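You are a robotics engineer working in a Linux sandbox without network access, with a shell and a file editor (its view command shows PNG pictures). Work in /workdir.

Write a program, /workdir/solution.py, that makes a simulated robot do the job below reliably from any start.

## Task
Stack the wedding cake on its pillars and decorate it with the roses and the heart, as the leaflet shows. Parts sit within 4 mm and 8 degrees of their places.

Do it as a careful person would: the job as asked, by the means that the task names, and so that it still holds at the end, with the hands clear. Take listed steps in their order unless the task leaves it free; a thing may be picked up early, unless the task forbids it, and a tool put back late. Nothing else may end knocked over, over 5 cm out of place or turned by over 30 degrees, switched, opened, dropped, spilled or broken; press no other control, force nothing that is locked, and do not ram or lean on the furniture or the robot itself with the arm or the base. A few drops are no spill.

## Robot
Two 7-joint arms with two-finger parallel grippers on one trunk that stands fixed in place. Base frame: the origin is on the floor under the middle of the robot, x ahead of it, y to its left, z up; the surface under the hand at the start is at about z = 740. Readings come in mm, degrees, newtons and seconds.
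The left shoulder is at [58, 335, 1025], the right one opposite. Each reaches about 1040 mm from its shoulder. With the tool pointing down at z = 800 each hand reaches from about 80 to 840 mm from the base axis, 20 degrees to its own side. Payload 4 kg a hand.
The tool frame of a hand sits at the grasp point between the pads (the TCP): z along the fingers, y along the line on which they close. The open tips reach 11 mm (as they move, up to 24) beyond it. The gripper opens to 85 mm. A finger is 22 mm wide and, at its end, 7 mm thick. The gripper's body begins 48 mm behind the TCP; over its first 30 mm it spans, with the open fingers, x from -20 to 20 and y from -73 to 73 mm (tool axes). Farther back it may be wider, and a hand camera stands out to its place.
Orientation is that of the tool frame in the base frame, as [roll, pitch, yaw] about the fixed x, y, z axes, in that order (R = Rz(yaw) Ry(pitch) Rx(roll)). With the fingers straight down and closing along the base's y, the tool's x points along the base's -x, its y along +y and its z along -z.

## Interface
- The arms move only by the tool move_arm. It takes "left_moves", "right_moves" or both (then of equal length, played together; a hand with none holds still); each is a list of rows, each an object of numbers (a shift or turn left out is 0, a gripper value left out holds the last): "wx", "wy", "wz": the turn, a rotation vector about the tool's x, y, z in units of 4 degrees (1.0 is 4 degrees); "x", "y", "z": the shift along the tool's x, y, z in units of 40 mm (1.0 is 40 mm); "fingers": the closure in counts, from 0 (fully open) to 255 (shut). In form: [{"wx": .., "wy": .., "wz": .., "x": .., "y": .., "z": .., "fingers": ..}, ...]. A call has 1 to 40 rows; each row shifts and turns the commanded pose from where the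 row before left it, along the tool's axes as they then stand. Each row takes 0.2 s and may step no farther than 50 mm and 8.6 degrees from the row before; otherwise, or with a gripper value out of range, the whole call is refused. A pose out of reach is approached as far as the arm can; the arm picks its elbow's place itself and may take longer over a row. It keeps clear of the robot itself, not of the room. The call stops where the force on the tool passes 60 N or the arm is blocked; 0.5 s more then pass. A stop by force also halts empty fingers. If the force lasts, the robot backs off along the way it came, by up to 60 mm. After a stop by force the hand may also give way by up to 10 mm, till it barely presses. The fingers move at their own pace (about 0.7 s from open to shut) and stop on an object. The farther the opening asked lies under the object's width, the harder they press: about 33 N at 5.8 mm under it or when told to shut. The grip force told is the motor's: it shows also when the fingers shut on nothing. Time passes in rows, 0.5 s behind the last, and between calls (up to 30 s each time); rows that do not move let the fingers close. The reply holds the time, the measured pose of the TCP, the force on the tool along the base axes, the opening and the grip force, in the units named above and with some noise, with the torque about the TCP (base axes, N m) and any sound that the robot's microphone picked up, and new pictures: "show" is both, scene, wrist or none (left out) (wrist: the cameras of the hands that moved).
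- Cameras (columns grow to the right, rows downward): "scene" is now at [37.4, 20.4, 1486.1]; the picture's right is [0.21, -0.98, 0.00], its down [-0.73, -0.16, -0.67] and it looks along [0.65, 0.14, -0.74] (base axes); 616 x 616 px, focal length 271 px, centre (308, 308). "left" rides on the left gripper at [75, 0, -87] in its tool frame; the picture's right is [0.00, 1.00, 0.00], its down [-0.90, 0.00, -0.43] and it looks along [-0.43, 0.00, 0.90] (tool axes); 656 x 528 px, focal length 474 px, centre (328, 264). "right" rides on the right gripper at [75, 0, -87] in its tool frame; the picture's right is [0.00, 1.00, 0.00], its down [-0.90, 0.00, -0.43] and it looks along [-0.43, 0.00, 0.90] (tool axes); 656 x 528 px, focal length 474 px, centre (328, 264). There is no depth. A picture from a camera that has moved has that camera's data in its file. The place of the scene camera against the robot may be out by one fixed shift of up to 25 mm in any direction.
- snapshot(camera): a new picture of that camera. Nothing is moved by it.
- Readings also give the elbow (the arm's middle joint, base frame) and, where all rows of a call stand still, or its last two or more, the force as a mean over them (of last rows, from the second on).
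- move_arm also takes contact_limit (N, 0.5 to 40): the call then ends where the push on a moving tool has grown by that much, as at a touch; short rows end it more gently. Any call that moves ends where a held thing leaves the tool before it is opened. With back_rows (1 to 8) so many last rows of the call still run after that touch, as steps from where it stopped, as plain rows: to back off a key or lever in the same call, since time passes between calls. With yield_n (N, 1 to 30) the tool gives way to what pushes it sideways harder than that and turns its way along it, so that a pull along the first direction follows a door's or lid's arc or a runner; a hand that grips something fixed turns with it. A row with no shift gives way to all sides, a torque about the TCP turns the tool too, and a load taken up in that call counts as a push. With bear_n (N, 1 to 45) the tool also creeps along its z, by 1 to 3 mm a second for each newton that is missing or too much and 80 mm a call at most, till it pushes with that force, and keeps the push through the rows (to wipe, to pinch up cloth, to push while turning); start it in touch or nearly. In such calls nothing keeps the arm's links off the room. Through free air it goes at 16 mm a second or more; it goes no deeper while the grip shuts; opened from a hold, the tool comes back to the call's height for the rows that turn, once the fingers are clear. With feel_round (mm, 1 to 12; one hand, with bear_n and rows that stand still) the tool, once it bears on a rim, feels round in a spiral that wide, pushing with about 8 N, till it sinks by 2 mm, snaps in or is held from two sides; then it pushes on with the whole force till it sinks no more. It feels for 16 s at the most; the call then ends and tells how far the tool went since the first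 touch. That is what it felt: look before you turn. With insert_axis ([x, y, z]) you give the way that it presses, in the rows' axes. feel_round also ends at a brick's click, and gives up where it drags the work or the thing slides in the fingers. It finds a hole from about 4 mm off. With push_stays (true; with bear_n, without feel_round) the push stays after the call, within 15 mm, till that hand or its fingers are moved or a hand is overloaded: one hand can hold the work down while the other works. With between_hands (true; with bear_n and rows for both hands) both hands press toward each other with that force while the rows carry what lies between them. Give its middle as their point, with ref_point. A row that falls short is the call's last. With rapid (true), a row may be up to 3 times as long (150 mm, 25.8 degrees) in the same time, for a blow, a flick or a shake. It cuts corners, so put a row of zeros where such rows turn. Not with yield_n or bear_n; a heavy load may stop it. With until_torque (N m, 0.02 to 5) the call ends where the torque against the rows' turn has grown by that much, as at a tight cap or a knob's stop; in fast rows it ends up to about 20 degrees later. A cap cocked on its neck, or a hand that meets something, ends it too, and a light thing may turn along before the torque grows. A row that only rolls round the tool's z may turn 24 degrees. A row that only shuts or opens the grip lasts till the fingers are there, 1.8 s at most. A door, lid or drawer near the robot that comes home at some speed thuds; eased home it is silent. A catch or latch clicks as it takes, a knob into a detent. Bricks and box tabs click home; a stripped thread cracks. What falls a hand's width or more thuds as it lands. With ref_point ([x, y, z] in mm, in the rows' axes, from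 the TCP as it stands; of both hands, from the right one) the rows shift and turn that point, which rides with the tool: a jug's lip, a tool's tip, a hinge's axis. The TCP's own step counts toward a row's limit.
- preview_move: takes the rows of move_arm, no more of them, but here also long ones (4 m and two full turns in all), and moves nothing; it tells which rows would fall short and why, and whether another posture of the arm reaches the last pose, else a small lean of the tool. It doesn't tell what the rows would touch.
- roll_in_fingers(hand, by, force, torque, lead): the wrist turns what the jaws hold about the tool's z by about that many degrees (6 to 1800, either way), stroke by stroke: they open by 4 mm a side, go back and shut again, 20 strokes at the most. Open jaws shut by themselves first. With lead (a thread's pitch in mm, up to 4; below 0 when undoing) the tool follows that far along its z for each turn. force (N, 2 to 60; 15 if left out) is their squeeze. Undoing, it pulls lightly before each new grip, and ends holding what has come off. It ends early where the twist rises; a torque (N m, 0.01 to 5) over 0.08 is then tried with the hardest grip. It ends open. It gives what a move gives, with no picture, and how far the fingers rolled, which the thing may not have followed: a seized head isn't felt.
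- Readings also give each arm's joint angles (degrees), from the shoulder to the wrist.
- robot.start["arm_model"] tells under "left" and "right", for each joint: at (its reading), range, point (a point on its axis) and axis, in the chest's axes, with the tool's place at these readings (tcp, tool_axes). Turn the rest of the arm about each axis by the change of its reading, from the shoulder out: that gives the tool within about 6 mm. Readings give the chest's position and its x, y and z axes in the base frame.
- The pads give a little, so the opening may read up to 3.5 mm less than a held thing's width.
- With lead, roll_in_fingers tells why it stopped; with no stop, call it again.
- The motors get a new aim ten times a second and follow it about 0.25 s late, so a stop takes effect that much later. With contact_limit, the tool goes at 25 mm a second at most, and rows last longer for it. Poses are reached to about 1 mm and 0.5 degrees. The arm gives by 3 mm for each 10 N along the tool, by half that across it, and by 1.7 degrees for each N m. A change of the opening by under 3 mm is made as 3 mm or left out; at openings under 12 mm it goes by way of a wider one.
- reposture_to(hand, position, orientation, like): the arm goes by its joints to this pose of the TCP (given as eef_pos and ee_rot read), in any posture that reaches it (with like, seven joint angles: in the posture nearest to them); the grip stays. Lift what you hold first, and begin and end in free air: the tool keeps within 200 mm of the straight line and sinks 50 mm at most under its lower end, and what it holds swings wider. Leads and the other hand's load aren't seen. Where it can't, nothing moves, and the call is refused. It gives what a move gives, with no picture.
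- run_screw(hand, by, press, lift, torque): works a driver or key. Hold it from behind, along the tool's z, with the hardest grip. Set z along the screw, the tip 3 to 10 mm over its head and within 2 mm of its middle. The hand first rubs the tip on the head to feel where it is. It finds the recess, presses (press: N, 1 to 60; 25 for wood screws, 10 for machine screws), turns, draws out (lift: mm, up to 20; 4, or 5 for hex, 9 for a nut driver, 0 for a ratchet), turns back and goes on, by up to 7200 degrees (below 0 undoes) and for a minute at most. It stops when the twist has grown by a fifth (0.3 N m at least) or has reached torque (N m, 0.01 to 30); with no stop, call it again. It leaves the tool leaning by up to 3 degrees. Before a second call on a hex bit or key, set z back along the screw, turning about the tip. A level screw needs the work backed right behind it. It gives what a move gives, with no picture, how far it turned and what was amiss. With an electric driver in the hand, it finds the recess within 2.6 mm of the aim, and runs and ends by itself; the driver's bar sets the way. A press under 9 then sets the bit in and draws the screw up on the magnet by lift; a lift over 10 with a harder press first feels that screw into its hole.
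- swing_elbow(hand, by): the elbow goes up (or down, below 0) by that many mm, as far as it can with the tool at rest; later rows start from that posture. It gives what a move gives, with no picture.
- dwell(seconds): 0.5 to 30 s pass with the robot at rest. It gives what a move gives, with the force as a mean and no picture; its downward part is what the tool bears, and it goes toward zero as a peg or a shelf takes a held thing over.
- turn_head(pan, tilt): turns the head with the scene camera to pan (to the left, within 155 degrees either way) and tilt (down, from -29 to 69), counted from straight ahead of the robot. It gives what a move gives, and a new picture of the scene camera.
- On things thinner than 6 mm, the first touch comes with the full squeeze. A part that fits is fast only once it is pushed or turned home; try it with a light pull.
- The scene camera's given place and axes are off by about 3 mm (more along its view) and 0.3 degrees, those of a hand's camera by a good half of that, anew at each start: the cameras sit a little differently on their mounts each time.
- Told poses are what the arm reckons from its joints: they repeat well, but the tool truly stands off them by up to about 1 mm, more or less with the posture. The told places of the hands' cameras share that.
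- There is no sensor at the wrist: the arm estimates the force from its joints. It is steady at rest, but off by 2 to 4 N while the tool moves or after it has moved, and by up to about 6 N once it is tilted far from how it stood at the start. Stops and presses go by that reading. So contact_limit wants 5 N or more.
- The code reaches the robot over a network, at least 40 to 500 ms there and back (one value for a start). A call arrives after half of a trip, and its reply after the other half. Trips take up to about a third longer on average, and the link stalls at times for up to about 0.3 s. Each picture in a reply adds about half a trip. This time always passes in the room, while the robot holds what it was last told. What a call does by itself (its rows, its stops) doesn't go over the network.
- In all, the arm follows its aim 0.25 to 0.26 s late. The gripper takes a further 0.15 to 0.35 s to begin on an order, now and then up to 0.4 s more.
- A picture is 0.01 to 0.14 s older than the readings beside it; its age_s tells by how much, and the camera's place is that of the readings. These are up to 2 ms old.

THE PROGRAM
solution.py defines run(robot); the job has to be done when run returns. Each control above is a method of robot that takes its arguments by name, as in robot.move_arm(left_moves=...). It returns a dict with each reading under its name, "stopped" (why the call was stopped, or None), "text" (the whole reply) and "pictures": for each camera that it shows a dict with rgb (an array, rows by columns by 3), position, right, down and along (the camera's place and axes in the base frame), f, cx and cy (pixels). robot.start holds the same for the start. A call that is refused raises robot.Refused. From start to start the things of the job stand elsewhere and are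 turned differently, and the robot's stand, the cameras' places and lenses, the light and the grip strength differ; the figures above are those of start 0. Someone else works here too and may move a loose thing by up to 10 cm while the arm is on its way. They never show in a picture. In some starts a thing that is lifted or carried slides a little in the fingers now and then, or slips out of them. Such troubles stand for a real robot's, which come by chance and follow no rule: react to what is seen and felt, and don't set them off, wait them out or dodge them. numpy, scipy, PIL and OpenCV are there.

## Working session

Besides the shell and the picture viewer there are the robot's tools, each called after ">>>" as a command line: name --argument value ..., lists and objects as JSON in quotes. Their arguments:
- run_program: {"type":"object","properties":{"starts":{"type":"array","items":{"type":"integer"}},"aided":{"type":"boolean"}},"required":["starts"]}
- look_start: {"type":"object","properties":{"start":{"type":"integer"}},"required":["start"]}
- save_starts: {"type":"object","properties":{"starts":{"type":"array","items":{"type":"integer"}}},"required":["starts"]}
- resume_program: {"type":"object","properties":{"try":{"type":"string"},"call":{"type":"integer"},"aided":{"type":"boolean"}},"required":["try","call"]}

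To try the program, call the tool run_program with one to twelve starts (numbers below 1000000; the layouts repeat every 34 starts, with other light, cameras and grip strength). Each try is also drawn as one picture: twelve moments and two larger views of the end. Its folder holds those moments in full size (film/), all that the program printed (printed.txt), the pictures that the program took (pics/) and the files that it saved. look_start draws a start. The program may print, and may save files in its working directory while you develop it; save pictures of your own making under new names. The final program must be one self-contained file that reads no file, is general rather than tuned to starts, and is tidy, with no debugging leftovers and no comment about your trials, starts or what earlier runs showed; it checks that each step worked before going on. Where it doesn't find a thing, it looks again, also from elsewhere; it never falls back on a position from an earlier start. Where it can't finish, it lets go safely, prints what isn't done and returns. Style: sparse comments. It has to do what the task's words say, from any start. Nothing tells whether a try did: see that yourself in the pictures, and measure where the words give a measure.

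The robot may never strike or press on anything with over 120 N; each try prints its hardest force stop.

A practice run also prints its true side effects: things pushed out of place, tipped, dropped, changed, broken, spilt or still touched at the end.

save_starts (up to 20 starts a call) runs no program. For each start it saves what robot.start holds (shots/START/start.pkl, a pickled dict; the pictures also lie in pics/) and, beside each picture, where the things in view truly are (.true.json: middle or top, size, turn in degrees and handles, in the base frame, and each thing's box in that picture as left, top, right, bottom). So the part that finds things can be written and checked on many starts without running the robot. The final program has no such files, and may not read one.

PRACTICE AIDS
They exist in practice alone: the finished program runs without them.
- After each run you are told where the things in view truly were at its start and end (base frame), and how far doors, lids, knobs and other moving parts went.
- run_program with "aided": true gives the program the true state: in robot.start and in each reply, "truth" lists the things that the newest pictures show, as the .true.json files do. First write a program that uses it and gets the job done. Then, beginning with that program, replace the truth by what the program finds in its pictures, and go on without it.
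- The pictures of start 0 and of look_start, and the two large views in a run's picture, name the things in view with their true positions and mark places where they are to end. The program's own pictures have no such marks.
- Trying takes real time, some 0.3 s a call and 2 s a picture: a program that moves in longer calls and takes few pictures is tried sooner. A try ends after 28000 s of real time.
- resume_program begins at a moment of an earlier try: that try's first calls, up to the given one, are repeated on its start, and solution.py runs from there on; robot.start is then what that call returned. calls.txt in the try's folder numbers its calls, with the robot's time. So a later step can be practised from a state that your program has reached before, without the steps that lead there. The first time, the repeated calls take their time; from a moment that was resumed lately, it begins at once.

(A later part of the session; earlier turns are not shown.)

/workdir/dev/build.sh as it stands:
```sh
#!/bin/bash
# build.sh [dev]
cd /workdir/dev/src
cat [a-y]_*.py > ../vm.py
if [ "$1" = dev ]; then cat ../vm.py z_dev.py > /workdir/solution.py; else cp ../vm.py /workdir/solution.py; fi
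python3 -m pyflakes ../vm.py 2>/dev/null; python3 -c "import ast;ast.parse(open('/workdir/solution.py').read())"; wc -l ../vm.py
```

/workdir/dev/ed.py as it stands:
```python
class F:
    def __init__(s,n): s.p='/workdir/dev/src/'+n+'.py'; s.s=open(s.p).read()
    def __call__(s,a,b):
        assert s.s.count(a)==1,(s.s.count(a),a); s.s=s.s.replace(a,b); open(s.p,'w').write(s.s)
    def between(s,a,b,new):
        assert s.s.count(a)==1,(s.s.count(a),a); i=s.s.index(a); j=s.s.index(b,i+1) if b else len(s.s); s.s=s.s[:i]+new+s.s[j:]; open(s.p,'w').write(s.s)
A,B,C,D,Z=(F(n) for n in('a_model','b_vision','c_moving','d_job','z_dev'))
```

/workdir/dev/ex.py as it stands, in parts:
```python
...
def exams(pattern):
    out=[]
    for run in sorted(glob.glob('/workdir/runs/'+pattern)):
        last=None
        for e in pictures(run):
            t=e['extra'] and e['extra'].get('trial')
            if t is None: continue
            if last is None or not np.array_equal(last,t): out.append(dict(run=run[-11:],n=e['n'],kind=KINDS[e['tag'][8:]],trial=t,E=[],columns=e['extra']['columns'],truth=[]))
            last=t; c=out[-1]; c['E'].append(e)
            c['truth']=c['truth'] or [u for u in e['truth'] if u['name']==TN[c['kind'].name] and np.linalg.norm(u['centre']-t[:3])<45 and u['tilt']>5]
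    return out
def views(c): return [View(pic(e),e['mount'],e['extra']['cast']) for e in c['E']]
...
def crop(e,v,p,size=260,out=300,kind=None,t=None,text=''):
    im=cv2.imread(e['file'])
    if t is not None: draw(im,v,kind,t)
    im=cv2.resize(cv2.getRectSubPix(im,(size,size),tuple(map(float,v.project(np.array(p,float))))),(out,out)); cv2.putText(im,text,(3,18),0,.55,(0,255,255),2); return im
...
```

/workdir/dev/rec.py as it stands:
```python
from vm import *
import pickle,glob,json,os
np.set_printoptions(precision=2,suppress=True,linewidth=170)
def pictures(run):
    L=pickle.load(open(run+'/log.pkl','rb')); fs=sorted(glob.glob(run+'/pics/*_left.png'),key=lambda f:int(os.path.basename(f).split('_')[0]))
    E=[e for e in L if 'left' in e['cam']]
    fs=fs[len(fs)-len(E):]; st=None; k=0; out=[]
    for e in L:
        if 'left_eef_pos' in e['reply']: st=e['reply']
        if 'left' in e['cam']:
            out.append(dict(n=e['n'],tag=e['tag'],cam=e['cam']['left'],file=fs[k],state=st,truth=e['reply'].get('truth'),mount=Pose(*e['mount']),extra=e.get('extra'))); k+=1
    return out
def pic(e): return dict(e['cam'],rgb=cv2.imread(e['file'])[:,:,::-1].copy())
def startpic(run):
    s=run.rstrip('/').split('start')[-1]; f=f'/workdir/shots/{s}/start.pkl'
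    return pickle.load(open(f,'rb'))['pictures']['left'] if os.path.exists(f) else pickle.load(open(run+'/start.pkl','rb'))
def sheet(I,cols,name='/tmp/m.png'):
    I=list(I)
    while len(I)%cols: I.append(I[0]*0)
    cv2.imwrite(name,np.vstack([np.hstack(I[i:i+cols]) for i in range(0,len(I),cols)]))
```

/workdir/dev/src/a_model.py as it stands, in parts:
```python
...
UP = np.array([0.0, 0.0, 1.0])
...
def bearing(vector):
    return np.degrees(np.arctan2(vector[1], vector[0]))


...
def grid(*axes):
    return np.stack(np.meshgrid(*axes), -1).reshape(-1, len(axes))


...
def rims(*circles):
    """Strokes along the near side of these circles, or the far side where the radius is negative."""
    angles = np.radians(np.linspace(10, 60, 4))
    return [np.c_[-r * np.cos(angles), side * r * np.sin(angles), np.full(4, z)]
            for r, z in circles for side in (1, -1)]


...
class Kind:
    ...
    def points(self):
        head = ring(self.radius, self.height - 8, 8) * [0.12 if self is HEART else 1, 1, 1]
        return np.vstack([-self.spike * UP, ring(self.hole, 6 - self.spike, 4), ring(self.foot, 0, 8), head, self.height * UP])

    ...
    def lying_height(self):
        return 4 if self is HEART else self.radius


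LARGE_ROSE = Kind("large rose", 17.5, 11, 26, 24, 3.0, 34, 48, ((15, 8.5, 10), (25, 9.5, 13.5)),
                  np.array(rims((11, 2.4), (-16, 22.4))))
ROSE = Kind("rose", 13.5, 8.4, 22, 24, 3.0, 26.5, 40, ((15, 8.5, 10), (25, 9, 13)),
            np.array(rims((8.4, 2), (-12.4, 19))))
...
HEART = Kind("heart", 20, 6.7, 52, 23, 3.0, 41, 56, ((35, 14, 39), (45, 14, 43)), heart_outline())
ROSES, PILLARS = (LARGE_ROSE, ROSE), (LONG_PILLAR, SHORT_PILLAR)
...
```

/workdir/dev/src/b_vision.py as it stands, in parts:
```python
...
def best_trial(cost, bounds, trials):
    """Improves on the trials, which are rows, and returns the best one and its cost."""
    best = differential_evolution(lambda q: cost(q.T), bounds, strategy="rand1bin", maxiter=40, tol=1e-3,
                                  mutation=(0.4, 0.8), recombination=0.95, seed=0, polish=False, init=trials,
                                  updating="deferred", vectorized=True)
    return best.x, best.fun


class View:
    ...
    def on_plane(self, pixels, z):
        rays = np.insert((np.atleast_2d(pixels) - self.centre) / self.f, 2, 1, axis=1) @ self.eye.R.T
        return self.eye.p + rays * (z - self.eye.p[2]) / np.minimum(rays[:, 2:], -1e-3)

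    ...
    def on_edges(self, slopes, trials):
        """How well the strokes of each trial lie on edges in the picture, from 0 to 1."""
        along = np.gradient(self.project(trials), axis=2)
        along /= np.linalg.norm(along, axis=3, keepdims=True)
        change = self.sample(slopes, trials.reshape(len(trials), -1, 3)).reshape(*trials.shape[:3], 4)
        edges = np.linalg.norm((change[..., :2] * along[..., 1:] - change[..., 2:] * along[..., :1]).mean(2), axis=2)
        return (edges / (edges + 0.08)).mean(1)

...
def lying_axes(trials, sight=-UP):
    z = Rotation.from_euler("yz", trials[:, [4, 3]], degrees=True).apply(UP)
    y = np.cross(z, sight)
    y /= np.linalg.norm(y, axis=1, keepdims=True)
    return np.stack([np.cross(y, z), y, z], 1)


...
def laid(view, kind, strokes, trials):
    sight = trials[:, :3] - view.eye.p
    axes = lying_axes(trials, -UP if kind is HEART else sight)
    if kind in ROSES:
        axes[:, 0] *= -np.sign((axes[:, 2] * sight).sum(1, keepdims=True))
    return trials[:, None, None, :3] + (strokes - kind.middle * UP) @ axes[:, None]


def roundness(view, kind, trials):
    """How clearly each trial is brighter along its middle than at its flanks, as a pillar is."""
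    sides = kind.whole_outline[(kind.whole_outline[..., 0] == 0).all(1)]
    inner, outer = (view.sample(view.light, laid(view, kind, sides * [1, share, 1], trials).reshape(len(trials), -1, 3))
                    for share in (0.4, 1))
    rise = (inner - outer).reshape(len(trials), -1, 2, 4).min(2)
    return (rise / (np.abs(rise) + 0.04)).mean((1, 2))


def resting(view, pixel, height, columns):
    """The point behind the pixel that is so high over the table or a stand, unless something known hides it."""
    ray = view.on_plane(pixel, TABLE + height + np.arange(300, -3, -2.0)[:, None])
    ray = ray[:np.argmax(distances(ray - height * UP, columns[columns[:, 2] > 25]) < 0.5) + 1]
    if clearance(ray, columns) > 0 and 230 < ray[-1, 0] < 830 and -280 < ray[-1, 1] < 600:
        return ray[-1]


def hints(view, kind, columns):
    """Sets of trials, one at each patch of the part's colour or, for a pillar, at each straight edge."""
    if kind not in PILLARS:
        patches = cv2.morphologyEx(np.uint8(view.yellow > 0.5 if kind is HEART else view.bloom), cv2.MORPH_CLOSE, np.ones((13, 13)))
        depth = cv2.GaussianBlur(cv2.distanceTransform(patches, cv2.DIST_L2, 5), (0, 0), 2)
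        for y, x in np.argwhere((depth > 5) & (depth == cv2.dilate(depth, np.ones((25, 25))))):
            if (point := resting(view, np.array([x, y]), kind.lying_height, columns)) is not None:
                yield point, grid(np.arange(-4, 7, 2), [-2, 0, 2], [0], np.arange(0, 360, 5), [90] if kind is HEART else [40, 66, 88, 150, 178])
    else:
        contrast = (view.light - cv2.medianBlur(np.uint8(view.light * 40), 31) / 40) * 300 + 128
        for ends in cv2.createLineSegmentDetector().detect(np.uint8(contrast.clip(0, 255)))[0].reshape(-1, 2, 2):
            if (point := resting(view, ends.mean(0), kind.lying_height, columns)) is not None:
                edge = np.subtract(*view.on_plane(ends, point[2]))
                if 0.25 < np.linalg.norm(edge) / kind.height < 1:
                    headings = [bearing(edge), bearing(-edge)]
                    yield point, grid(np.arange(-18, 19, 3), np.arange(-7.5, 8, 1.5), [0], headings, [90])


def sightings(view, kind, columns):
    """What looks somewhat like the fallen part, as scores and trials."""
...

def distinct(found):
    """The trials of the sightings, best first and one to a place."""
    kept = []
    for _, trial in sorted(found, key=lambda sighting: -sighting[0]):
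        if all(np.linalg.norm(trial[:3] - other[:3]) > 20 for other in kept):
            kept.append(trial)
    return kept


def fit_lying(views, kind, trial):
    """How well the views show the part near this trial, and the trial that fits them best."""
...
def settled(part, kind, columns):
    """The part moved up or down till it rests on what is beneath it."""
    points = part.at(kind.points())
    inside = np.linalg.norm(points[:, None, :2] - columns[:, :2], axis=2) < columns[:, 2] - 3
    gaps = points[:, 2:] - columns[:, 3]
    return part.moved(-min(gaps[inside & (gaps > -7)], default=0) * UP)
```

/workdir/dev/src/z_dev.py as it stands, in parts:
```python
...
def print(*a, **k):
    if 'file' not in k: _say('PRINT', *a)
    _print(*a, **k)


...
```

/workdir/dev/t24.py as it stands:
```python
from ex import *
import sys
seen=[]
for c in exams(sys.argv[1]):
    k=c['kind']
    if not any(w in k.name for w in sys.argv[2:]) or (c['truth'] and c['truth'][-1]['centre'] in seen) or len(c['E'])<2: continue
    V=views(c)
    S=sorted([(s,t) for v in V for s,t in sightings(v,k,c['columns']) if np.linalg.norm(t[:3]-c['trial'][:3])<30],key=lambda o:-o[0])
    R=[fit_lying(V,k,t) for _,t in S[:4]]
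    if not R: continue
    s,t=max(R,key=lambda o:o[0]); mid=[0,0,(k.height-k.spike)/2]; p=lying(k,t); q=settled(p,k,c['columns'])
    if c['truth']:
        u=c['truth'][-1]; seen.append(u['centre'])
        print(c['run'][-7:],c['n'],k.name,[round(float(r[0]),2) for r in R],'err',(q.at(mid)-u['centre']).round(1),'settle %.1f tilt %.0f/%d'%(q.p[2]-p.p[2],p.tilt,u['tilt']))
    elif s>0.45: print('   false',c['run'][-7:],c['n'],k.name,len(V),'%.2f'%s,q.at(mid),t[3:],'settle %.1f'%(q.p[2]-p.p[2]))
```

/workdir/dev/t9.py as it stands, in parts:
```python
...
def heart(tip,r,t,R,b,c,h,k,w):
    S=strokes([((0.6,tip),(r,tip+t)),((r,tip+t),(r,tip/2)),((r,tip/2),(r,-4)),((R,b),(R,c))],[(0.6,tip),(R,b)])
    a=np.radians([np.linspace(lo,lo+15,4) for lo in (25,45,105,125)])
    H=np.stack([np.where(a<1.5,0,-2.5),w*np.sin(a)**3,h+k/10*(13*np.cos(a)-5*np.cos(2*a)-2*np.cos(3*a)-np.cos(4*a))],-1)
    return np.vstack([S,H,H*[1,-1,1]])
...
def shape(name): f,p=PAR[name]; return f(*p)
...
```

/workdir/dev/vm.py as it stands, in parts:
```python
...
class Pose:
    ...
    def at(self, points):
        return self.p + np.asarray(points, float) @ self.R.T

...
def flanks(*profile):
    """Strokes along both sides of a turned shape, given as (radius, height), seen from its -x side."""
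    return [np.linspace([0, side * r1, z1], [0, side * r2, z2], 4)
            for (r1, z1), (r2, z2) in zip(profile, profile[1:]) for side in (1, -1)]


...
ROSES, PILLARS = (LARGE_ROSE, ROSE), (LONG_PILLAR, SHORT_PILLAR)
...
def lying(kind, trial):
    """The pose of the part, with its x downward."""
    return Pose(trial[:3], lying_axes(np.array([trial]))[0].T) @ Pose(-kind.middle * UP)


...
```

```bash
cd /workdir/dev; time python3 t24.py '03[67]*' rose heart 2>&1 | tail -50
```

```text
start14 94 large rose [0.73, 0.68, 0.73, 0.69] err [ 1.4 -0.6 -0.2] settle 4.8 tilt 172/180
_start5 97 large rose [0.69, 0.69, 0.69, 0.69] err [-0.2  0.1 -0.7] settle -0.1 tilt 62/64
_start5 124 large rose [0.67, 0.67, 0.66, 0.67] err [-0.8 -0.1 -0.4] settle 0.4 tilt 62/64
   false _start9 786 heart 4 0.48 [650.25 451.5  761.05] [298.54 103.77] settle 5.7
   false _start9 801 heart 4 0.48 [655.07 448.49 740.82] [314.45  68.82] settle 4.2
   false _start9 947 heart 4 0.49 [647.22 456.21 754.44] [303.98  63.74] settle 5.7
   false _start9 962 heart 4 0.48 [655.28 449.87 740.47] [314.12  70.13] settle 6.7
   false _start9 1027 heart 4 0.48 [651.47 446.28 739.54] [320.34  73.62] settle 6.0
start10 94 large rose [0.58, 0.62, 0.58] err [ 3.7  1.4 -6.2] settle 6.3 tilt 41/64
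start10 205 rose [0.61, 0.67, 0.61] err [1.1 0.3 1.3] settle -1.5 tilt 66/71
start10 229 rose [0.61, 0.61, 0.61, 0.6] err [ -0.5   4.3 -12.3] settle 6.5 tilt 50/88
   false start10 309 rose 3 0.57 [259.29 579.72 756.88] [273.35  42.77] settle 4.9
start10 396 rose [0.72, 0.72, 0.62, 0.71] err [0.6 0.8 2. ] settle 2.5 tilt 61/69
start10 426 rose [0.6, 0.6, 0.6, 0.6] err [ 38.1   9.4 -17. ] settle 5.8 tilt 43/143
   false start10 932 heart 4 0.71 [ 437.89 -220.45  746.15] [18.17 92.17] settle -3.6
   false start10 1003 heart 4 0.70 [ 438.62 -220.96  745.94] [18.39 92.98] settle -3.5
start15 94 large rose [0.72, 0.71, 0.69, 0.73] err [ 0.6 -0.9 -0.2] settle 4.8 tilt 172/180
start15 164 large rose [0.67, 0.67, 0.53, 0.67] err [ 1.1  1.2 -1.4] settle -5.8 tilt 66/64
start15 188 large rose [0.66, 0.66, 0.53, 0.51] err [ 0.8  0.5 -4.1] settle -9.1 tilt 76/88
start15 286 rose [0.72, 0.7, 0.7, 0.72] err [ 2.4 -2.3 -0.1] settle -3.1 tilt 88/88
   false start15 1040 heart 4 0.74 [374.03 -44.53 746.01] [288.2  92.7] settle -4.1
   false start15 1105 heart 4 0.75 [374.03 -44.59 745.98] [288.1   92.83] settle -4.1
_start3 97 large rose [0.75, 0.76, 0.71, 0.72] err [ 0.1 -0.7 -0.1] settle 3.5 tilt 176/180
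   false _start3 261 rose 4 0.65 [604.6  244.73 835.93] [356.75  52.75] settle 4.2
_start3 332 rose [0.71, 0.71, 0.71, 0.68] err [0.  0.7 3.9] settle 4.8 tilt 105/88
_start3 430 rose [0.72, 0.63, 0.62, 0.72] err [ 0.2  0.7 -0.8] settle -4.9 tilt 49/48
_start3 460 rose [0.61, 0.68, 0.61, 0.61] err [-1.2  2.4 -0.5] settle -4.2 tilt 86/88
   false _start3 916 heart 4 0.60 [641.3  381.91 748.17] [219.18  98.91] settle -5.8
   false _start3 981 heart 4 0.60 [641.31 381.91 748.39] [219.09  98.56] settle -5.5
   false _start6 611 heart 4 0.68 [403.35  -9.25 745.83] [70.23 93.41] settle -3.1
   false _start6 679 heart 4 0.67 [403.37  -9.08 745.97] [70.12 92.85] settle -3.5
real	1m17.348s
user	1m14.242s
sys	0m1.553s
```

```bash
cd /workdir/dev; cat > t25.py <<'E'
from ex import *
import sys
want={('start10',94),('start10',229),('start10',309),('start10',426),('_start3',332),('start15',188)}
I=[]
for c in exams('037*'):
    if (c['run'][-7:],c['n']) not in want: continue
    V=views(c); k=c['kind']
    S=sorted([(s,t) for v in V for s,t in sightings(v,k,c['columns']) if np.linalg.norm(t[:3]-c['trial'][:3])<30],key=lambda o:-o[0])
    s,t=max((fit_lying(V,k,t) for _,t in S[:4]),key=lambda o:o[0])
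    row=[crop(e,v,t[:3],size=180,out=260,kind=k,t=t,text='%d %.2f'%(c['n'],s)) for e,v in zip(c['E'],V)]
    I+=(row+[row[0]*0]*4)[:4]; print(c['run'],c['n'],k.name,t,[(u['centre'],u['tilt'],u['foot_top_z']) for u in c['truth'][-1:]])
sheet(I,4)
E
python3 t25.py
```

```text
037_start10 94 large rose [273.77 202.41 748.98  59.71  40.75] [([266.0, 194.0, 752.0], 64, [719.0, 785.0])]
037_start10 229 rose [382.7  452.32 743.2  122.54  49.94] [([389.0, 439.0, 753.0], 88, [735.0, 770.0])]
037_start10 309 rose [259.85 570.23 762.31 273.35  42.77] []
037_start10 426 rose [384.12 450.45 749.49 121.98  42.64] [([351.0, 433.0, 762.0], 143, [732.0, 792.0])]
037_start15 188 large rose [442.39  90.71 764.98  67.65  76.13] [([437.0, 79.0, 757.0], 88, [732.0, 782.0])]
/037_start3 332 rose [595.99 203.83 830.53  63.76 104.85] [([590.0, 191.0, 835.0], 88, [819.0, 852.0])]
```

View /tmp/m.png

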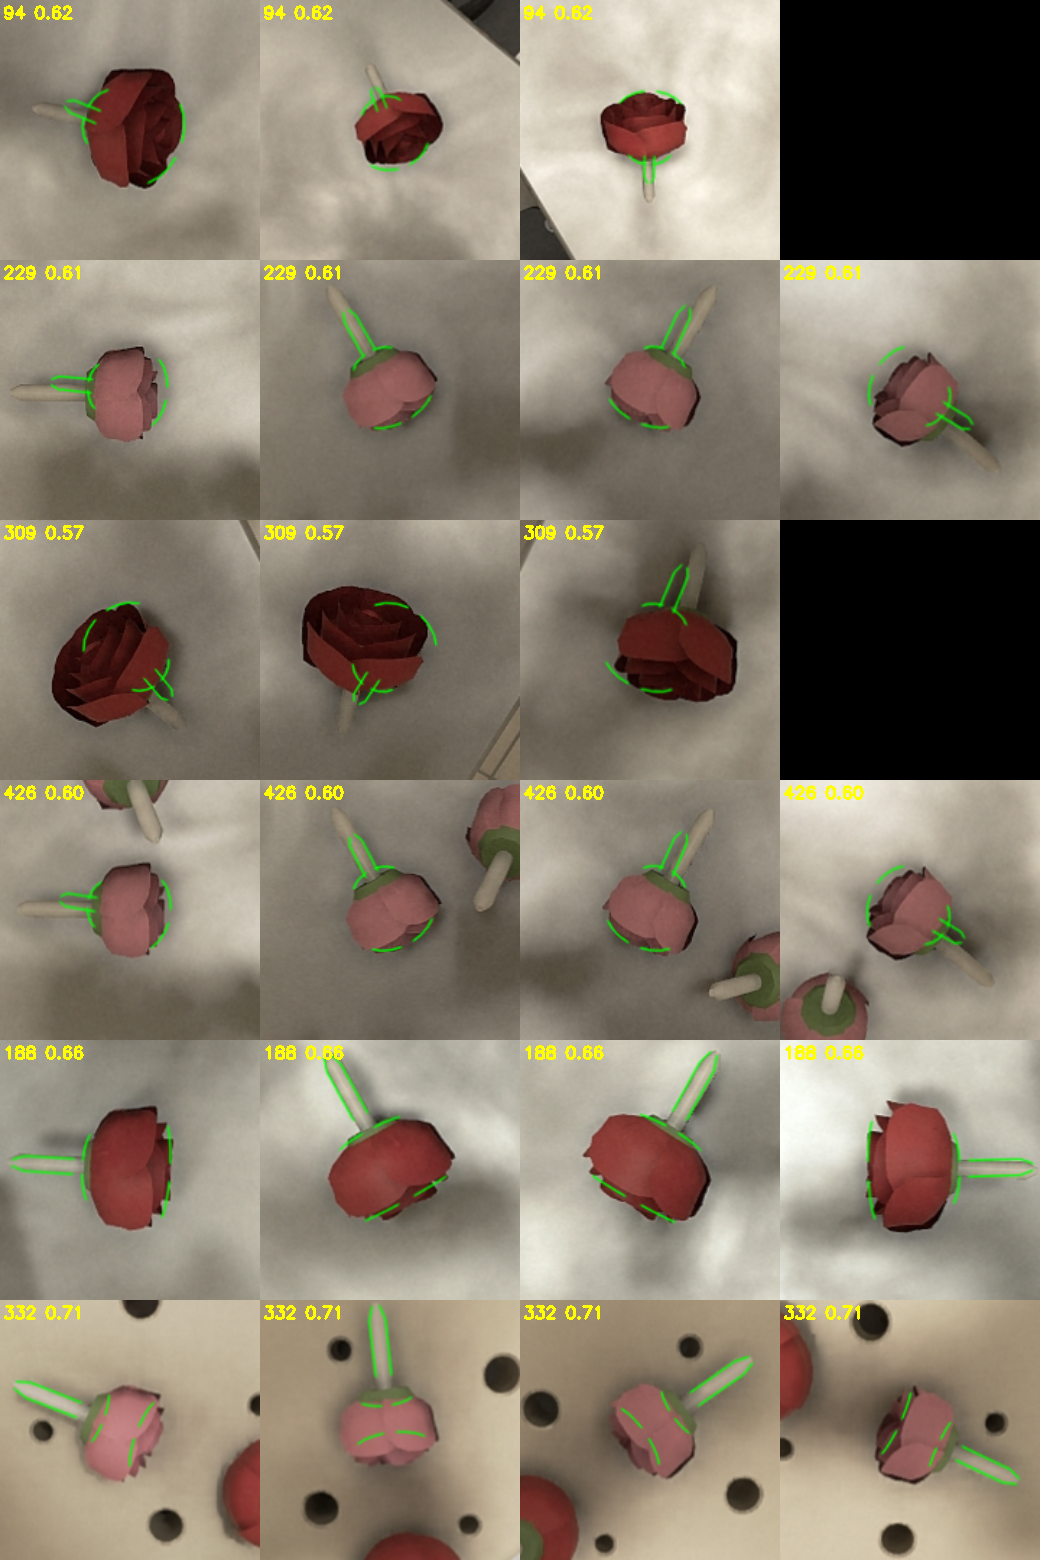

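```bash
cd /workdir/dev; python3 - <<'E'
from ed import *
B.between('def fit_lying(','def settled(','''def fit_lying(views, kind, trial):
    """How well the views show the part resting near this trial, and the trial that fits them best."""
    def cost(trials):
        lowest = trials[:, 2] + (lying_axes(trials)[..., 2] @ (kind.points() - kind.middle * UP).T).min(1)
        edges = [view.on_edges(changes, laid(view, kind, kind.whole_outline, trials))
                 for view, changes in zip(views, slopes)]
        return 0.015 * np.abs(lowest - level) - np.mean(edges, axis=0)

    chance, level = np.random.default_rng(0), trial[2] - kind.lying_height
    for blur, span in ((2.5, [8, 8, 8, 15, 25]), (0.8, [2, 2, 2, 4, 6])):
        slopes = [view.slopes(blur, plain_roses=True) for view in views]
        trials = trial + chance.normal(0, 0.35, (100, 5)) * span
        trial, least = best_trial(cost, np.c_[trial - span, trial + span], trials)
    bonus = np.mean([roundness(view, kind, trial[None]) for view in views]) / 3 if kind in PILLARS else 0
    return bonus - least, trial


''')
E
./build.sh; sed -i "s/u\['tilt'\]>5/(u['tilt']>5 or u['centre'][2]<760)/" ex.py; (python3 t24.py '036*' rose heart > /tmp/a.txt 2>&1 & python3 t24.py '037*' rose heart >/tmp/b.txt 2>&1 & python3 t24.py '03[67]*' pillar >/tmp/c.txt 2>&1; wait); cat /tmp/a.txt /tmp/b.txt /tmp/c.txt; nproc
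```

```text
1481 ../vm.py
start14 94 large rose [0.68, 0.67, 0.69, 0.68] err [ 1.  -1.4 -0.4] settle 0.5 tilt 170/180
_start5 97 large rose [0.69, 0.69, 0.69, 0.69] err [-0.2  0.2 -0.7] settle 0.2 tilt 62/64
_start5 124 large rose [0.66, 0.67, 0.66, 0.66] err [-0.9 -0.1 -0.5] settle 0.5 tilt 63/64
   false _start9 786 heart 4 0.46 [650.37 453.16 759.25] [298.35  95.71] settle -0.0
   false _start9 947 heart 4 0.46 [649.7  453.34 761.91] [300.02  85.23] settle 0.0
   false _start9 1027 heart 4 0.48 [659.29 441.68 755.27] [300.64 110.36] settle 2.2
start10 94 large rose [0.6, 0.61, 0.61] err [-0.8  2.2  0.9] settle 0.5 tilt 59/64
start10 205 rose [0.61, 0.65, 0.58] err [0.6 0.5 1.2] settle 1.1 tilt 66/71
start10 229 rose [0.6, 0.6, 0.6, 0.6] err [-0.3  0.7 -3.1] settle 0.5 tilt 65/88
   false start10 309 rose 3 0.56 [258.94 580.31 754.58] [274.47  50.67] settle 0.6
start10 396 rose [0.73, 0.74, 0.62, 0.74] err [ 0.5  1.6 -0.1] settle 0.5 tilt 69/69
start10 426 rose [0.59, 0.58, 0.58, 0.59] err [ 37.7   6.7 -11.7] settle 0.5 tilt 63/143
   false start10 932 heart 4 0.67 [ 437.71 -220.4   746.26] [18.13 91.74] settle -2.3
   false start10 1003 heart 4 0.65 [ 438.3  -220.94  746.23] [18.41 91.85] settle -2.0
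start15 94 large rose [0.7, 0.7, 0.69, 0.71] err [ 0.3 -1.  -0.3] settle 0.6 tilt 171/180
start15 164 large rose [0.63, 0.62, 0.62, 0.63] err [ 0.9  1.3 -0.9] settle 0.3 tilt 64/64
start15 188 large rose [0.65, 0.65, 0.48, 0.47] err [ 1.1 -0.1  2. ] settle 0.6 tilt 95/88
start15 286 rose [0.69, 0.69, 0.69, 0.69] err [ 2.9 -1.9  0.8] settle 0.5 tilt 91/88
   false start15 1040 heart 4 0.69 [374.06 -44.38 746.11] [288.14  92.3 ] settle -2.7
   false start15 1105 heart 4 0.70 [374.14 -44.43 746.25] [288.    91.77] settle -2.7
_start3 97 large rose [0.74, 0.75, 0.63, 0.72] err [ 0.2 -0.9 -0.1] settle 0.5 tilt 175/180
   false _start3 261 rose 4 0.64 [604.63 244.66 834.76] [357.42  56.34] settle 0.6
_start3 332 rose [0.7, 0.69, 0.7, 0.68] err [0.5 1.3 1.5] settle 0.5 tilt 94/88
_start3 430 rose [0.64, 0.63, 0.51, 0.64] err [ 0.2  0.5 -0.8] settle -7.4 tilt 49/48
_start3 460 rose [0.61, 0.61, 0.61, 0.61] err [-1.1  1.  -3.7] settle 0.5 tilt 67/88
   false _start3 916 heart 4 0.54 [641.71 382.63 747.34] [219.58  87.45] settle -0.0
   false _start3 981 heart 4 0.53 [641.6  382.9  747.23] [219.57  87.91] settle -0.4
   false _start6 611 heart 4 0.65 [403.6   -9.43 746.59] [70.74 90.44] settle -0.1
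   false _start6 679 heart 4 0.65 [403.33  -9.15 746.98] [69.76 88.88] settle -0.0
   false _start2 178 short pillar 4 0.48 [575.79  99.96 757.45] [-22.71  73.34] settle 3.8
_start2 220 short pillar [0.71, 0.72, 0.71, 0.71] err [ 0.4 -0.6  7.7] settle 6.7 tilt 88/90
_start5 434 long pillar [0.73, 0.73, 0.19, 0.45] err [ 0.2 -0.6  2.6] settle 1.3 tilt 87/88
start10 601 long pillar [0.69, 0.69, 0.69, 0.69] err [0.2 0.4 1.3] settle 0.6 tilt 91/90
start10 726 short pillar [0.71, 0.71, 0.71, 0.7] err [0.1 0.6 0.9] settle -0.0 tilt 91/90
start15 689 short pillar [0.59, 0.59, 0.59, 0.59] err [ 0.1 -0.1  0.2] settle -0.0 tilt 87/90
start15 916 short pillar [0.64, 0.62, 0.65, 0.65] err [0.9 0.2 0. ] settle -0.0 tilt 91/90
start15 946 short pillar [0.72, 0.72, 0.72, 0.72] err [ 0.9 -0.1  0.7] settle 0.0 tilt 90/90
_start3 621 long pillar [0.71, 0.71, 0.71, 0.71] err [0.4 0.9 0.2] settle -0.0 tilt 90/90
_start3 734 short pillar [0.3, 0.3, 0.3, 0.3] err [-12.5  26.3   3.6] settle -0.0 tilt 77/90
_start6 280 short pillar [0.61, 0.62, 0.23, 0.62] err [ 0.3  0.7 -0.1] settle -0.0 tilt 89/90
_start6 490 short pillar [0.99, 0.99, 0.99, 0.99] err [-0.   0.7 -0.1] settle 0.1 tilt 91/90
2
```

```bash
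cd /workdir/dev; cat > t26.py <<'E'
from ex import *
import vm,sys
C=[];seen=[]
for c in exams('03[67]*'):
    k=c['kind']
    if k not in ROSES or not c['truth'] or len(c['E'])<2: continue
    u=min(c['truth'],key=lambda u:np.linalg.norm(u['centre']-c['trial'][:3]))
    if u['centre'] in seen or np.linalg.norm(u['centre']-c['trial'][:3])>25: continue
    seen.append(u['centre']); c['u']=u; c['V']=views(c); C.append(c)
def test(name,extra,rim=True):
    out=[]
    for k in ROSES:
        spike=flanks((1,-24),(2.3,-20),(2.3,-12),(2.3,-4))
        k.__dict__['whole_outline']=np.array([*(k.outline if rim is True else rim(k)),*spike,*extra(k)])
    for c in C:
        k,V,u=c['kind'],c['V'],c['u']
        S=sorted([(s,t) for v in V for s,t in sightings(v,k,c['columns']) if np.linalg.norm(t[:3]-c['trial'][:3])<30],key=lambda o:-o[0])
        s,t=max([fit_lying(V,k,t) for _,t in S[:3]],key=lambda o:o[0]); p=settled(lying(k,t),k,c['columns'])
        out.append((p.tilt-u['tilt'],np.linalg.norm(p.at([0,0,(k.height-k.spike)/2])-u['centre']),s))
    out=np.array(out); print(name,'\n tilt',out[:,0].round(0),'\n err',out[:,1].round(1),'\n score',out[:,2].round(2),flush=True)
np.set_printoptions(linewidth=200,suppress=True)
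head=lambda k:flanks((0.68*k.radius,0.11*k.height),(0.89*k.radius,0.29*k.height),(0.99*k.radius,0.75*k.height))
if sys.argv[1]=='a':
    print([(c['kind'].name[0],c['u']['tilt']) for c in C])
    test('head',head)
    test('head1',lambda k:head(k)[2:])
else:
    test('head, base rim only',head,lambda k:k.outline[:2])
    test('head no rims',head,lambda k:[])
E
python3 t26.py a >/tmp/a.txt 2>&1 & python3 t26.py b > /tmp/b.txt 2>&1; wait; cat /tmp/a.txt /tmp/b.txt
```

```text
[('l', 180), ('l', 64), ('l', 64), ('l', 64), ('r', 71), ('r', 88), ('r', 69), ('r', 143), ('l', 180), ('l', 64), ('l', 88), ('r', 88), ('l', 180), ('r', 88), ('r', 48), ('r', 88)]
head 
 tilt [ -10.  -21.   -3.  -15.   -7.  -24.   -2.   17.   -6.   -8.    9.   14. -108.   11.   12.  -21.] 
 err [ 1.1 18.2  0.9  4.8  1.9  2.9  1.8  2.9  1.1  2.5  2.7  3.8 20.6  2.8 15.7  3.8] 
 score [0.58 0.55 0.59 0.6  0.68 0.63 0.76 0.62 0.57 0.61 0.65 0.68 0.68 0.71 0.67 0.67]
head1 
 tilt [-10.  -3.  -3.  -7.  -5. -23.  -1.  17.  -6.  -3.   8.   0.  -8. -28.   9. -22.] 
 err [ 1.3  0.3  0.8  3.   1.6  3.1  1.7  2.4  1.2  0.6  2.3  1.6  0.8  6.  15.   3.8] 
 score [0.64 0.65 0.65 0.63 0.67 0.61 0.74 0.66 0.63 0.65 0.62 0.68 0.7  0.69 0.64 0.64]
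head, base rim only 
 tilt [-114.  -25.   91.   94.   -5.  -21.   -1.   28.  -13.   -9.    6.    7. -110.  -30.   12.  -22.] 
 err [21.3 13.7 19.8 21.6  1.3  3.5  2.   6.2  2.5  3.   2.1  2.7 20.8  6.5 15.6  3.7] 
 score [0.62 0.53 0.53 0.63 0.66 0.61 0.74 0.7  0.64 0.58 0.63 0.68 0.72 0.7  0.67 0.66]
head no rims 
 tilt [ -20.  -11.   -7.  -17.  -12.  -26.   -3.   29.  -19.  -10.  -33.    6. -137.  -32.   10.  -25.] 
 err [ 3.5  3.8  3.1  5.4  3.6  2.2  2.4  4.6  4.7  3.6  2.5  2.6 16.4  6.1 15.5  3.2] 
 score [0.62 0.6  0.62 0.59 0.66 0.58 0.74 0.69 0.67 0.67 0.6  0.65 0.72 0.69 0.63 0.63]
```

```bash
cd /workdir/dev; cat > t27.py <<'E'
from ex import *
I=[]
for c in exams('037*'):
    if (c['run'][-7:],c['n']) not in {('start10',229),('_start3',460)}: continue
    k=c['kind']; V=views(c); u=c['truth'][-1]
    S=sorted([(s,t) for v in V for s,t in sightings(v,k,c['columns']) if np.linalg.norm(t[:3]-c['trial'][:3])<30],key=lambda o:-o[0])
    print([(round(float(s),2),t.round()) for s,t in S])
    s,t=fit_lying(V,k,S[0][1]); print(s,t)
    t2=t.copy(); t2[4]=88; t2[:3]=u['centre']+Rotation.from_euler('yz',[88,t[3]],degrees=True).apply(UP)*(k.middle+1)
    for tt in (t,t2):
        for v in V:
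            sl=v.slopes(.8,True); P=laid(v,k,k.whole_outline,tt[None])
            print(np.array([v.on_edges(sl,P[:,[i]])[0] for i in range(P.shape[1])]).round(2), roundness(v,k,tt[None]).round(2))
        I+=[crop(e,v,t[:3],size=150,out=300,kind=k,t=tt) for e,v in zip(c['E'],V)]
sheet(I,4)
E
python3 t27.py
```

```text
[(0.76, array([384, 451, 753, 125,  66])), (0.71, array([384, 452, 753, 120,  66])), (0.7, array([383, 450, 753, 125,  40])), (0.69, array([383, 452, 753, 115,  66]))]
0.5990902525748815 [382.87 451.   755.54 117.34  64.53]
[0.88 0.83 0.91 0.78 0.41 0.48 0.51 0.24 0.51 0.41] [-0.56]
[0.88 0.85 0.71 0.84 0.39 0.15 0.35 0.43 0.25 0.49] [0.09]
[0.89 0.89 0.83 0.88 0.47 0.52 0.54 0.58 0.44 0.57] [0.71]
[0.9  0.85 0.72 0.49 0.11 0.66 0.24 0.84 0.42 0.82] [0.21]
[0.69 0.72 0.19 0.5  0.4  0.23 0.39 0.55 0.43 0.51] [0.07]
[0.63 0.7  0.67 0.66 0.23 0.47 0.2  0.52 0.4  0.5 ] [0.4]
[0.24 0.08 0.69 0.74 0.18 0.41 0.16 0.54 0.21 0.59] [0.46]
[0.82 0.85 0.63 0.82 0.3  0.45 0.23 0.53 0.25 0.53] [-0.23]
[(0.74, array([386, 451, 753, 120,  66])), (0.74, array([387, 452, 753, 115,  88])), (0.74, array([387, 447, 753, 125,  40])), (0.69, array([385, 450, 753, 115,  66]))]
0.6098467689695071 [386.82 449.86 754.35 113.22  67.03]
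[0.88 0.91 0.87 0.64 0.39 0.59 0.44 0.59 0.5  0.29] [-0.76]
[0.87 0.82 0.67 0.81 0.24 0.49 0.41 0.28 0.47 0.2 ] [-0.67]
[0.87 0.68 0.85 0.78 0.61 0.46 0.6  0.54 0.56 0.59] [0.69]
[0.86 0.84 0.67 0.68 0.4  0.43 0.62 0.67 0.58 0.75] [0.43]
[0.82 0.34 0.64 0.62 0.11 0.01 0.27 0.46 0.32 0.53] [0.36]
[0.82 0.9  0.46 0.54 0.05 0.14 0.23 0.45 0.37 0.5 ] [0.26]
[0.81 0.87 0.73 0.52 0.07 0.45 0.52 0.55 0.57 0.57] [0.59]
[0.6  0.65 0.79 0.67 0.18 0.33 0.52 0.51 0.61 0.74] [0.59]
```

View /tmp/m.png

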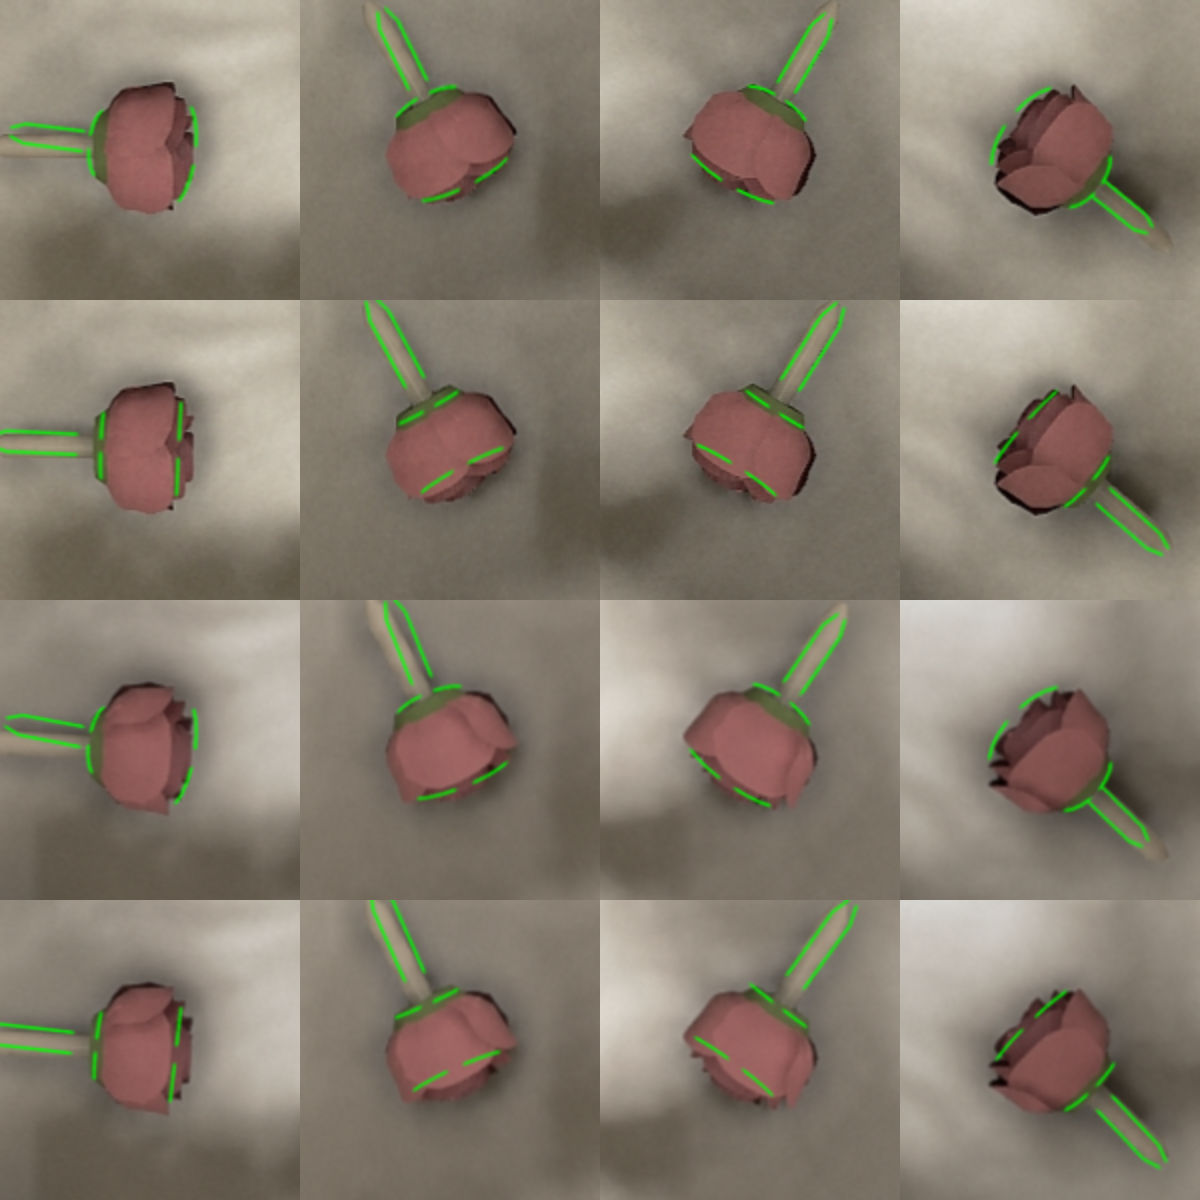

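```bash
cd /workdir/dev; python3 - <<'E'
s=open('t26.py').read()
s=s[:s.index("if sys.argv[1]=='a'")]
s=s.replace("def test(name,extra,rim=True):","""def fit_lying(views, kind, trial):
    def cost(trials):
        lowest = trials[:, 2] + (lying_axes(trials)[..., 2] @ (kind.points() - kind.middle * UP).T).min(1)
        edges = [view.on_edges(changes, laid(view, kind, kind.whole_outline, trials)) + W[0]*roundness(view,kind,trials)
                 for view, changes in zip(views, slopes)]
        return 0.015 * np.abs(lowest - level) - np.mean(edges, axis=0)
    chance, level = np.random.default_rng(0), trial[2] - kind.lying_height
    for blur, span in ((2.5, [8, 8, 8, 15, 25]), (0.8, [2, 2, 2, 4, 6])):
        slopes = [view.slopes(blur, plain_roses=True) for view in views]
        trials = trial + chance.normal(0, 0.35, (100, 5)) * span
        trial, least = best_trial(cost, np.c_[trial - span, trial + span], trials)
    return -least, trial
W=[0]
def test(name,extra,rim=True,w=0):
    W[0]=w""")
s+='''
r2=lambda k:rims((0.55*k.radius,1),(-0.8*k.radius,k.height-1.5))
if sys.argv[1]=='a':
    print([(c['kind'].name[0],c['u']['tilt']) for c in C])
    test('round',lambda k:[],w=1/3)
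    test('round head1',lambda k:head(k)[2:],w=1/3)
else:
    test('r2 round',lambda k:[],r2,1/3)
    test('r2 round head1',lambda k:head(k)[2:],r2,1/3)
'''
open('t28.py','w').write(s)
E
python3 t28.py a >/tmp/a.txt 2>&1 & python3 t28.py b > /tmp/b.txt 2>&1; wait; cat /tmp/a.txt /tmp/b.txt
```

```text
[('l', 180), ('l', 64), ('l', 64), ('l', 64), ('r', 71), ('r', 88), ('r', 69), ('r', 143), ('l', 180), ('l', 64), ('l', 88), ('r', 88), ('l', 180), ('r', 88), ('r', 48), ('r', 88)]
round 
 tilt [-5. -2. -1. -4.  4.  1.  6.  9. -5. -3. -0.  3. -4. 11. -4. 11.] 
 err [2.1 0.6 0.9 1.1 1.7 1.6 1.4 2.1 1.4 0.4 1.1 1.2 1.3 2.7 0.7 3. ] 
 score [0.84 0.88 0.77 0.72 0.83 0.84 0.7  0.96 0.84 0.74 0.82 0.89 0.87 0.94 0.62 0.89]
round head1 
 tilt [-3. -4. -4. -7. -2.  0.  6.  9. -4. -2. -1.  4. -3. 11.  4. 10.] 
 err [ 1.3  0.7  0.5  2.   0.8  1.6  1.5  2.   0.4  0.6  1.2  1.   1.   2.7 16.7  2.5] 
 score [0.74 0.79 0.72 0.71 0.77 0.82 0.73 0.88 0.72 0.72 0.81 0.89 0.77 0.91 0.53 0.89]
r2 round 
 tilt [-6. -1.  2. -7.  6.  2. 15.  1. -7. -1.  4.  5. -7.  7. -3.  6.] 
 err [2.3 1.1 1.5 2.  2.1 0.9 3.  2.  2.3 0.9 1.4 1.7 1.8 1.9 0.6 1.9] 
 score [0.86 0.85 0.75 0.67 0.81 0.81 0.68 0.92 0.84 0.7  0.87 0.89 0.87 0.93 0.6  0.89]
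r2 round head1 
 tilt [-1. -3.  0. -2.  0.  2.  7.  8. -1. -6.  4.  3. -1.  7. 15.  6.] 
 err [ 0.7  0.9  1.1  0.7  0.7  0.8  1.5  3.7  0.3  1.8  1.5  0.8  0.3  1.8 17.1  1.8] 
 score [0.75 0.76 0.69 0.69 0.78 0.82 0.73 0.85 0.74 0.67 0.84 0.89 0.71 0.9  0.51 0.89]
```

```bash
cd /workdir/dev; python3 - <<'E'
from ed import *
A('''        return 4 if self is HEART else self.radius
''','''        return 4 if self is HEART else self.radius

    @property
    def lying_tilts(self):
        return (48, 66, 88, 145, 178) if self in ROSES else (89,)
''')
B.between('def fit_lying(','def settled(','''def fit_lying(views, kind, trial):
    """How well the views show the part resting near this trial, and the trial that fits them best."""
    def cost(trials):
        lowest = trials[:, 2] + (lying_axes(trials)[..., 2] @ (kind.points() - kind.middle * UP).T).min(1)
        unrest = 0.015 * np.abs(lowest - level) + 0.005 * np.abs(trials[:, 4:] - kind.lying_tilts).min(1)
        return unrest - np.mean([likeness(view, changes, kind, trials) for view, changes in zip(views, slopes)], axis=0)

    chance, level = np.random.default_rng(0), trial[2] - kind.lying_height
    for blur, span in ((2.5, [8, 8, 8, 15, 25]), (0.8, [2, 2, 2, 4, 6])):
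        slopes = [view.slopes(blur, plain_roses=True) for view in views]
        trials = trial + chance.normal(0, 0.35, (100, 5)) * span
        trial, least = best_trial(cost, np.c_[trial - span, trial + span], trials)
    return -least, trial


''')
B('''def resting(view''','''def likeness(view, slopes, kind, trials):
    edges = view.on_edges(slopes, laid(view, kind, kind.whole_outline, trials))
    return edges if kind is HEART else edges + roundness(view, kind, trials) / 3


def resting(view''')
B('''    """How clearly each trial is brighter along its middle than at its flanks, as a pillar is."""''','''    """How clearly each trial is brighter along its middle than at its flanks, as a pillar or a spike is."""''')
B.between('def hints(','def distinct(','''def patch_hints(view, kind, columns):
    """Sets of trials, one at each patch of the colour of a rose or the heart."""
    coloured = np.uint8(view.yellow > 0.5 if kind is HEART else view.bloom)
    patches = cv2.morphologyEx(coloured, cv2.MORPH_CLOSE, np.ones((13, 13)))
    depth = cv2.GaussianBlur(cv2.distanceTransform(patches, cv2.DIST_L2, 5), (0, 0), 2)
    for y, x in np.argwhere((depth > 5) & (depth == cv2.dilate(depth, np.ones((25, 25))))):
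        if (point := resting(view, np.array([x, y]), kind.lying_height, columns)) is not None:
            yield point, grid(np.arange(-4, 7, 2), [-2, 0, 2], [0], np.arange(0, 360, 5), kind.lying_tilts)


def edge_hints(view, kind, columns):
    """Sets of trials, one at each straight edge that may be a pillar's."""
    contrast = (view.light - cv2.medianBlur(np.uint8(view.light * 40), 31) / 40) * 300 + 128
    for ends in cv2.createLineSegmentDetector().detect(np.uint8(contrast.clip(0, 255)))[0].reshape(-1, 2, 2):
        if (point := resting(view, ends.mean(0), kind.lying_height, columns)) is not None:
            edge = np.subtract(*view.on_plane(ends, point[2]))
            if 0.25 < np.linalg.norm(edge) / kind.height < 1:
                headings = [bearing(edge), bearing(-edge)]
                yield point, grid(np.arange(-18, 19, 3), np.arange(-7.5, 8, 1.5), [0], headings, kind.lying_tilts)


def sightings(view, kind, columns):
    """What looks somewhat like the fallen part, as scores and trials."""
    slopes, found = view.slopes(1.2, plain_roses=True), []
    for point, trials in (edge_hints if kind in PILLARS else patch_hints)(view, kind, columns):
        trials[:, :3] = point + Rotation.from_euler("z", trials[:, 3:4], degrees=True).apply(trials[:, :3])
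        scores = roundness(view, kind, trials) if kind in PILLARS else likeness(view, slopes, kind, trials)
        found.append((scores.max(), trials[scores.argmax()]))
    return found


''')
E
./build.sh; (python3 t24.py '036*' rose heart pillar > /tmp/a.txt 2>&1 & python3 t24.py '037*' rose heart pillar >/tmp/b.txt 2>&1 ; wait); cat /tmp/a.txt /tmp/b.txt
```

```text
1488 ../vm.py
start14 94 large rose [0.83, 0.79, 0.8, 0.78] err [ 1.2 -1.7 -0.1] settle 0.5 tilt 176/180
   false _start2 178 short pillar 4 0.51 [564.42 107.39 761.17] [-32.1  89.1] settle 0.5
_start2 220 short pillar [0.72, 0.72, 0.72, 0.72] err [ 0.5 -0.7  7.8] settle 6.8 tilt 88/90
   false _start2 366 short pillar 4 0.47 [569.27 105.14 753.29] [149.63  88.51] settle 4.4
   false _start2 381 short pillar 4 0.46 [598.32  91.98 761.17] [170.04  89.11] settle 0.5
_start5 97 large rose [0.87, 0.87, 0.87, 0.87] err [-0.1  0.2 -1.4] settle 0.2 tilt 64/64
_start5 124 large rose [0.74, 0.74, 0.74, 0.74] err [-0.5  0.  -1.4] settle 0.6 tilt 65/64
_start5 434 long pillar [0.73, 0.73, 0.49, 0.73] err [ 0.1 -0.5  2.2] settle 1.9 tilt 88/88
   false _start9 786 heart 4 0.46 [650.85 452.46 760.98] [300.68  89.  ] settle 0.0
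   false _start9 801 heart 4 0.45 [654.54 448.63 751.61] [301.71  88.95] settle 4.6
   false _start9 947 heart 4 0.46 [650.98 452.68 760.98] [301.15  89.02] settle 0.0
   false _start9 1027 heart 4 0.45 [661.97 450.02 749.53] [290.04  89.06] settle 2.6
start10 94 large rose [0.66, 0.66, 0.66] err [0.6 0.1 4.6] settle -0.4 tilt 48/64
start10 205 rose [0.8, 0.56, 0.8] err [0.6 0.4 1.1] settle -0.7 tilt 67/71
start10 229 rose [0.83, 0.83, 0.83, 0.83] err [-0.6  1.4 -0. ] settle 0.5 tilt 88/88
   false start10 309 rose 3 0.61 [266.45 579.43 752.53] [289.    86.38] settle 0.5
start10 396 rose [0.67, 0.67, 0.67, 0.67] err [1.4 0.9 0.7] settle -0.2 tilt 66/69
start10 426 rose [0.83, 0.83, 0.83, 0.55] err [37.6  7.4 -9. ] settle 0.5 tilt 88/143
start10 601 long pillar [0.7, 0.7, 0.7, 0.7] err [-0.2  0.5  1. ] settle 0.6 tilt 89/90
start10 726 short pillar [0.73, 0.73, 0.72, 0.73] err [0.3 0.6 0.8] settle -0.0 tilt 89/90
   false start10 932 heart 4 0.65 [ 437.85 -220.52  747.06] [18.76 88.59] settle -0.0
   false start10 1003 heart 4 0.64 [ 438.21 -220.37  746.95] [17.47 89.02] settle -0.4
start15 94 large rose [0.79, 0.8, 0.77, 0.8] err [-1.3 -1.  -0.1] settle -0.4 tilt 176/180
start15 164 large rose [0.73, 0.73, 0.73, 0.73] err [ 0.2  0.4 -1.2] settle -3.4 tilt 65/64
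start15 188 large rose [0.82, 0.82, 0.82, 0.82] err [ 1.   0.7 -0.1] settle -1.4 tilt 88/88
start15 286 rose [0.89, 0.89, 0.68, 0.89] err [-0.  -1.3 -0. ] settle -0.5 tilt 88/88
start15 689 short pillar [0.61, 0.61, 0.61, 0.61] err [ 0.2  0.1 -0.3] settle -1.5 tilt 89/90
start15 916 short pillar [0.71, 0.71, 0.71, 0.71] err [ 0.9  0.1 -0.3] settle -0.4 tilt 89/90
start15 946 short pillar [0.73, 0.73, 0.73, 0.73] err [1.  0.  0.8] settle -0.1 tilt 89/90
   false start15 1040 heart 4 0.67 [374.   -44.34 746.42] [288.1   91.09] settle -2.7
   false start15 1105 heart 4 0.70 [374.13 -44.4  746.98] [288.18  88.88] settle 0.0
_start3 97 large rose [0.8, 0.84, 0.84, 0.84] err [ 0.2 -1.2 -0. ] settle 0.5 tilt 176/180
   false _start3 261 rose 4 0.74 [616.89 247.97 844.79] [246.77 172.06] settle 0.6
_start3 332 rose [0.9, 0.91, 0.91, 0.91] err [0.4 1.2 1.2] settle -0.2 tilt 93/88
_start3 430 rose [0.57, 0.6, 0.45, 0.53] err [0.6 0.1 0.2] settle -5.7 tilt 45/48
_start3 460 rose [0.85, 0.85, 0.85, 0.85] err [-1.   1.7  1.4] settle -0.0 tilt 93/88
_start3 621 long pillar [0.72, 0.72, 0.72, 0.72] err [0.4 0.9 0.4] settle 0.0 tilt 89/90
_start3 734 short pillar [0.59, 0.6, 0.59, 0.59] err [-13.9  25.    1.5] settle 0.0 tilt 86/90
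   false _start3 916 heart 4 0.53 [641.74 382.66 746.98] [219.48  88.9 ] settle -0.0
   false _start3 981 heart 4 0.53 [641.51 382.92 746.96] [219.65  88.98] settle -0.1
_start6 280 short pillar [0.62, 0.62, 0.44, 0.62] err [ 0.3  0.7 -0.2] settle -0.0 tilt 89/90
_start6 490 short pillar [0.99, 0.99, 0.99, 0.99] err [ 0.   0.7 -0.1] settle 0.1 tilt 89/90
   false _start6 611 heart 4 0.65 [403.33  -9.42 746.95] [69.62 89.  ] settle -0.0
   false _start6 679 heart 4 0.65 [403.34  -9.2  746.95] [69.68 89.  ] settle -0.0
```

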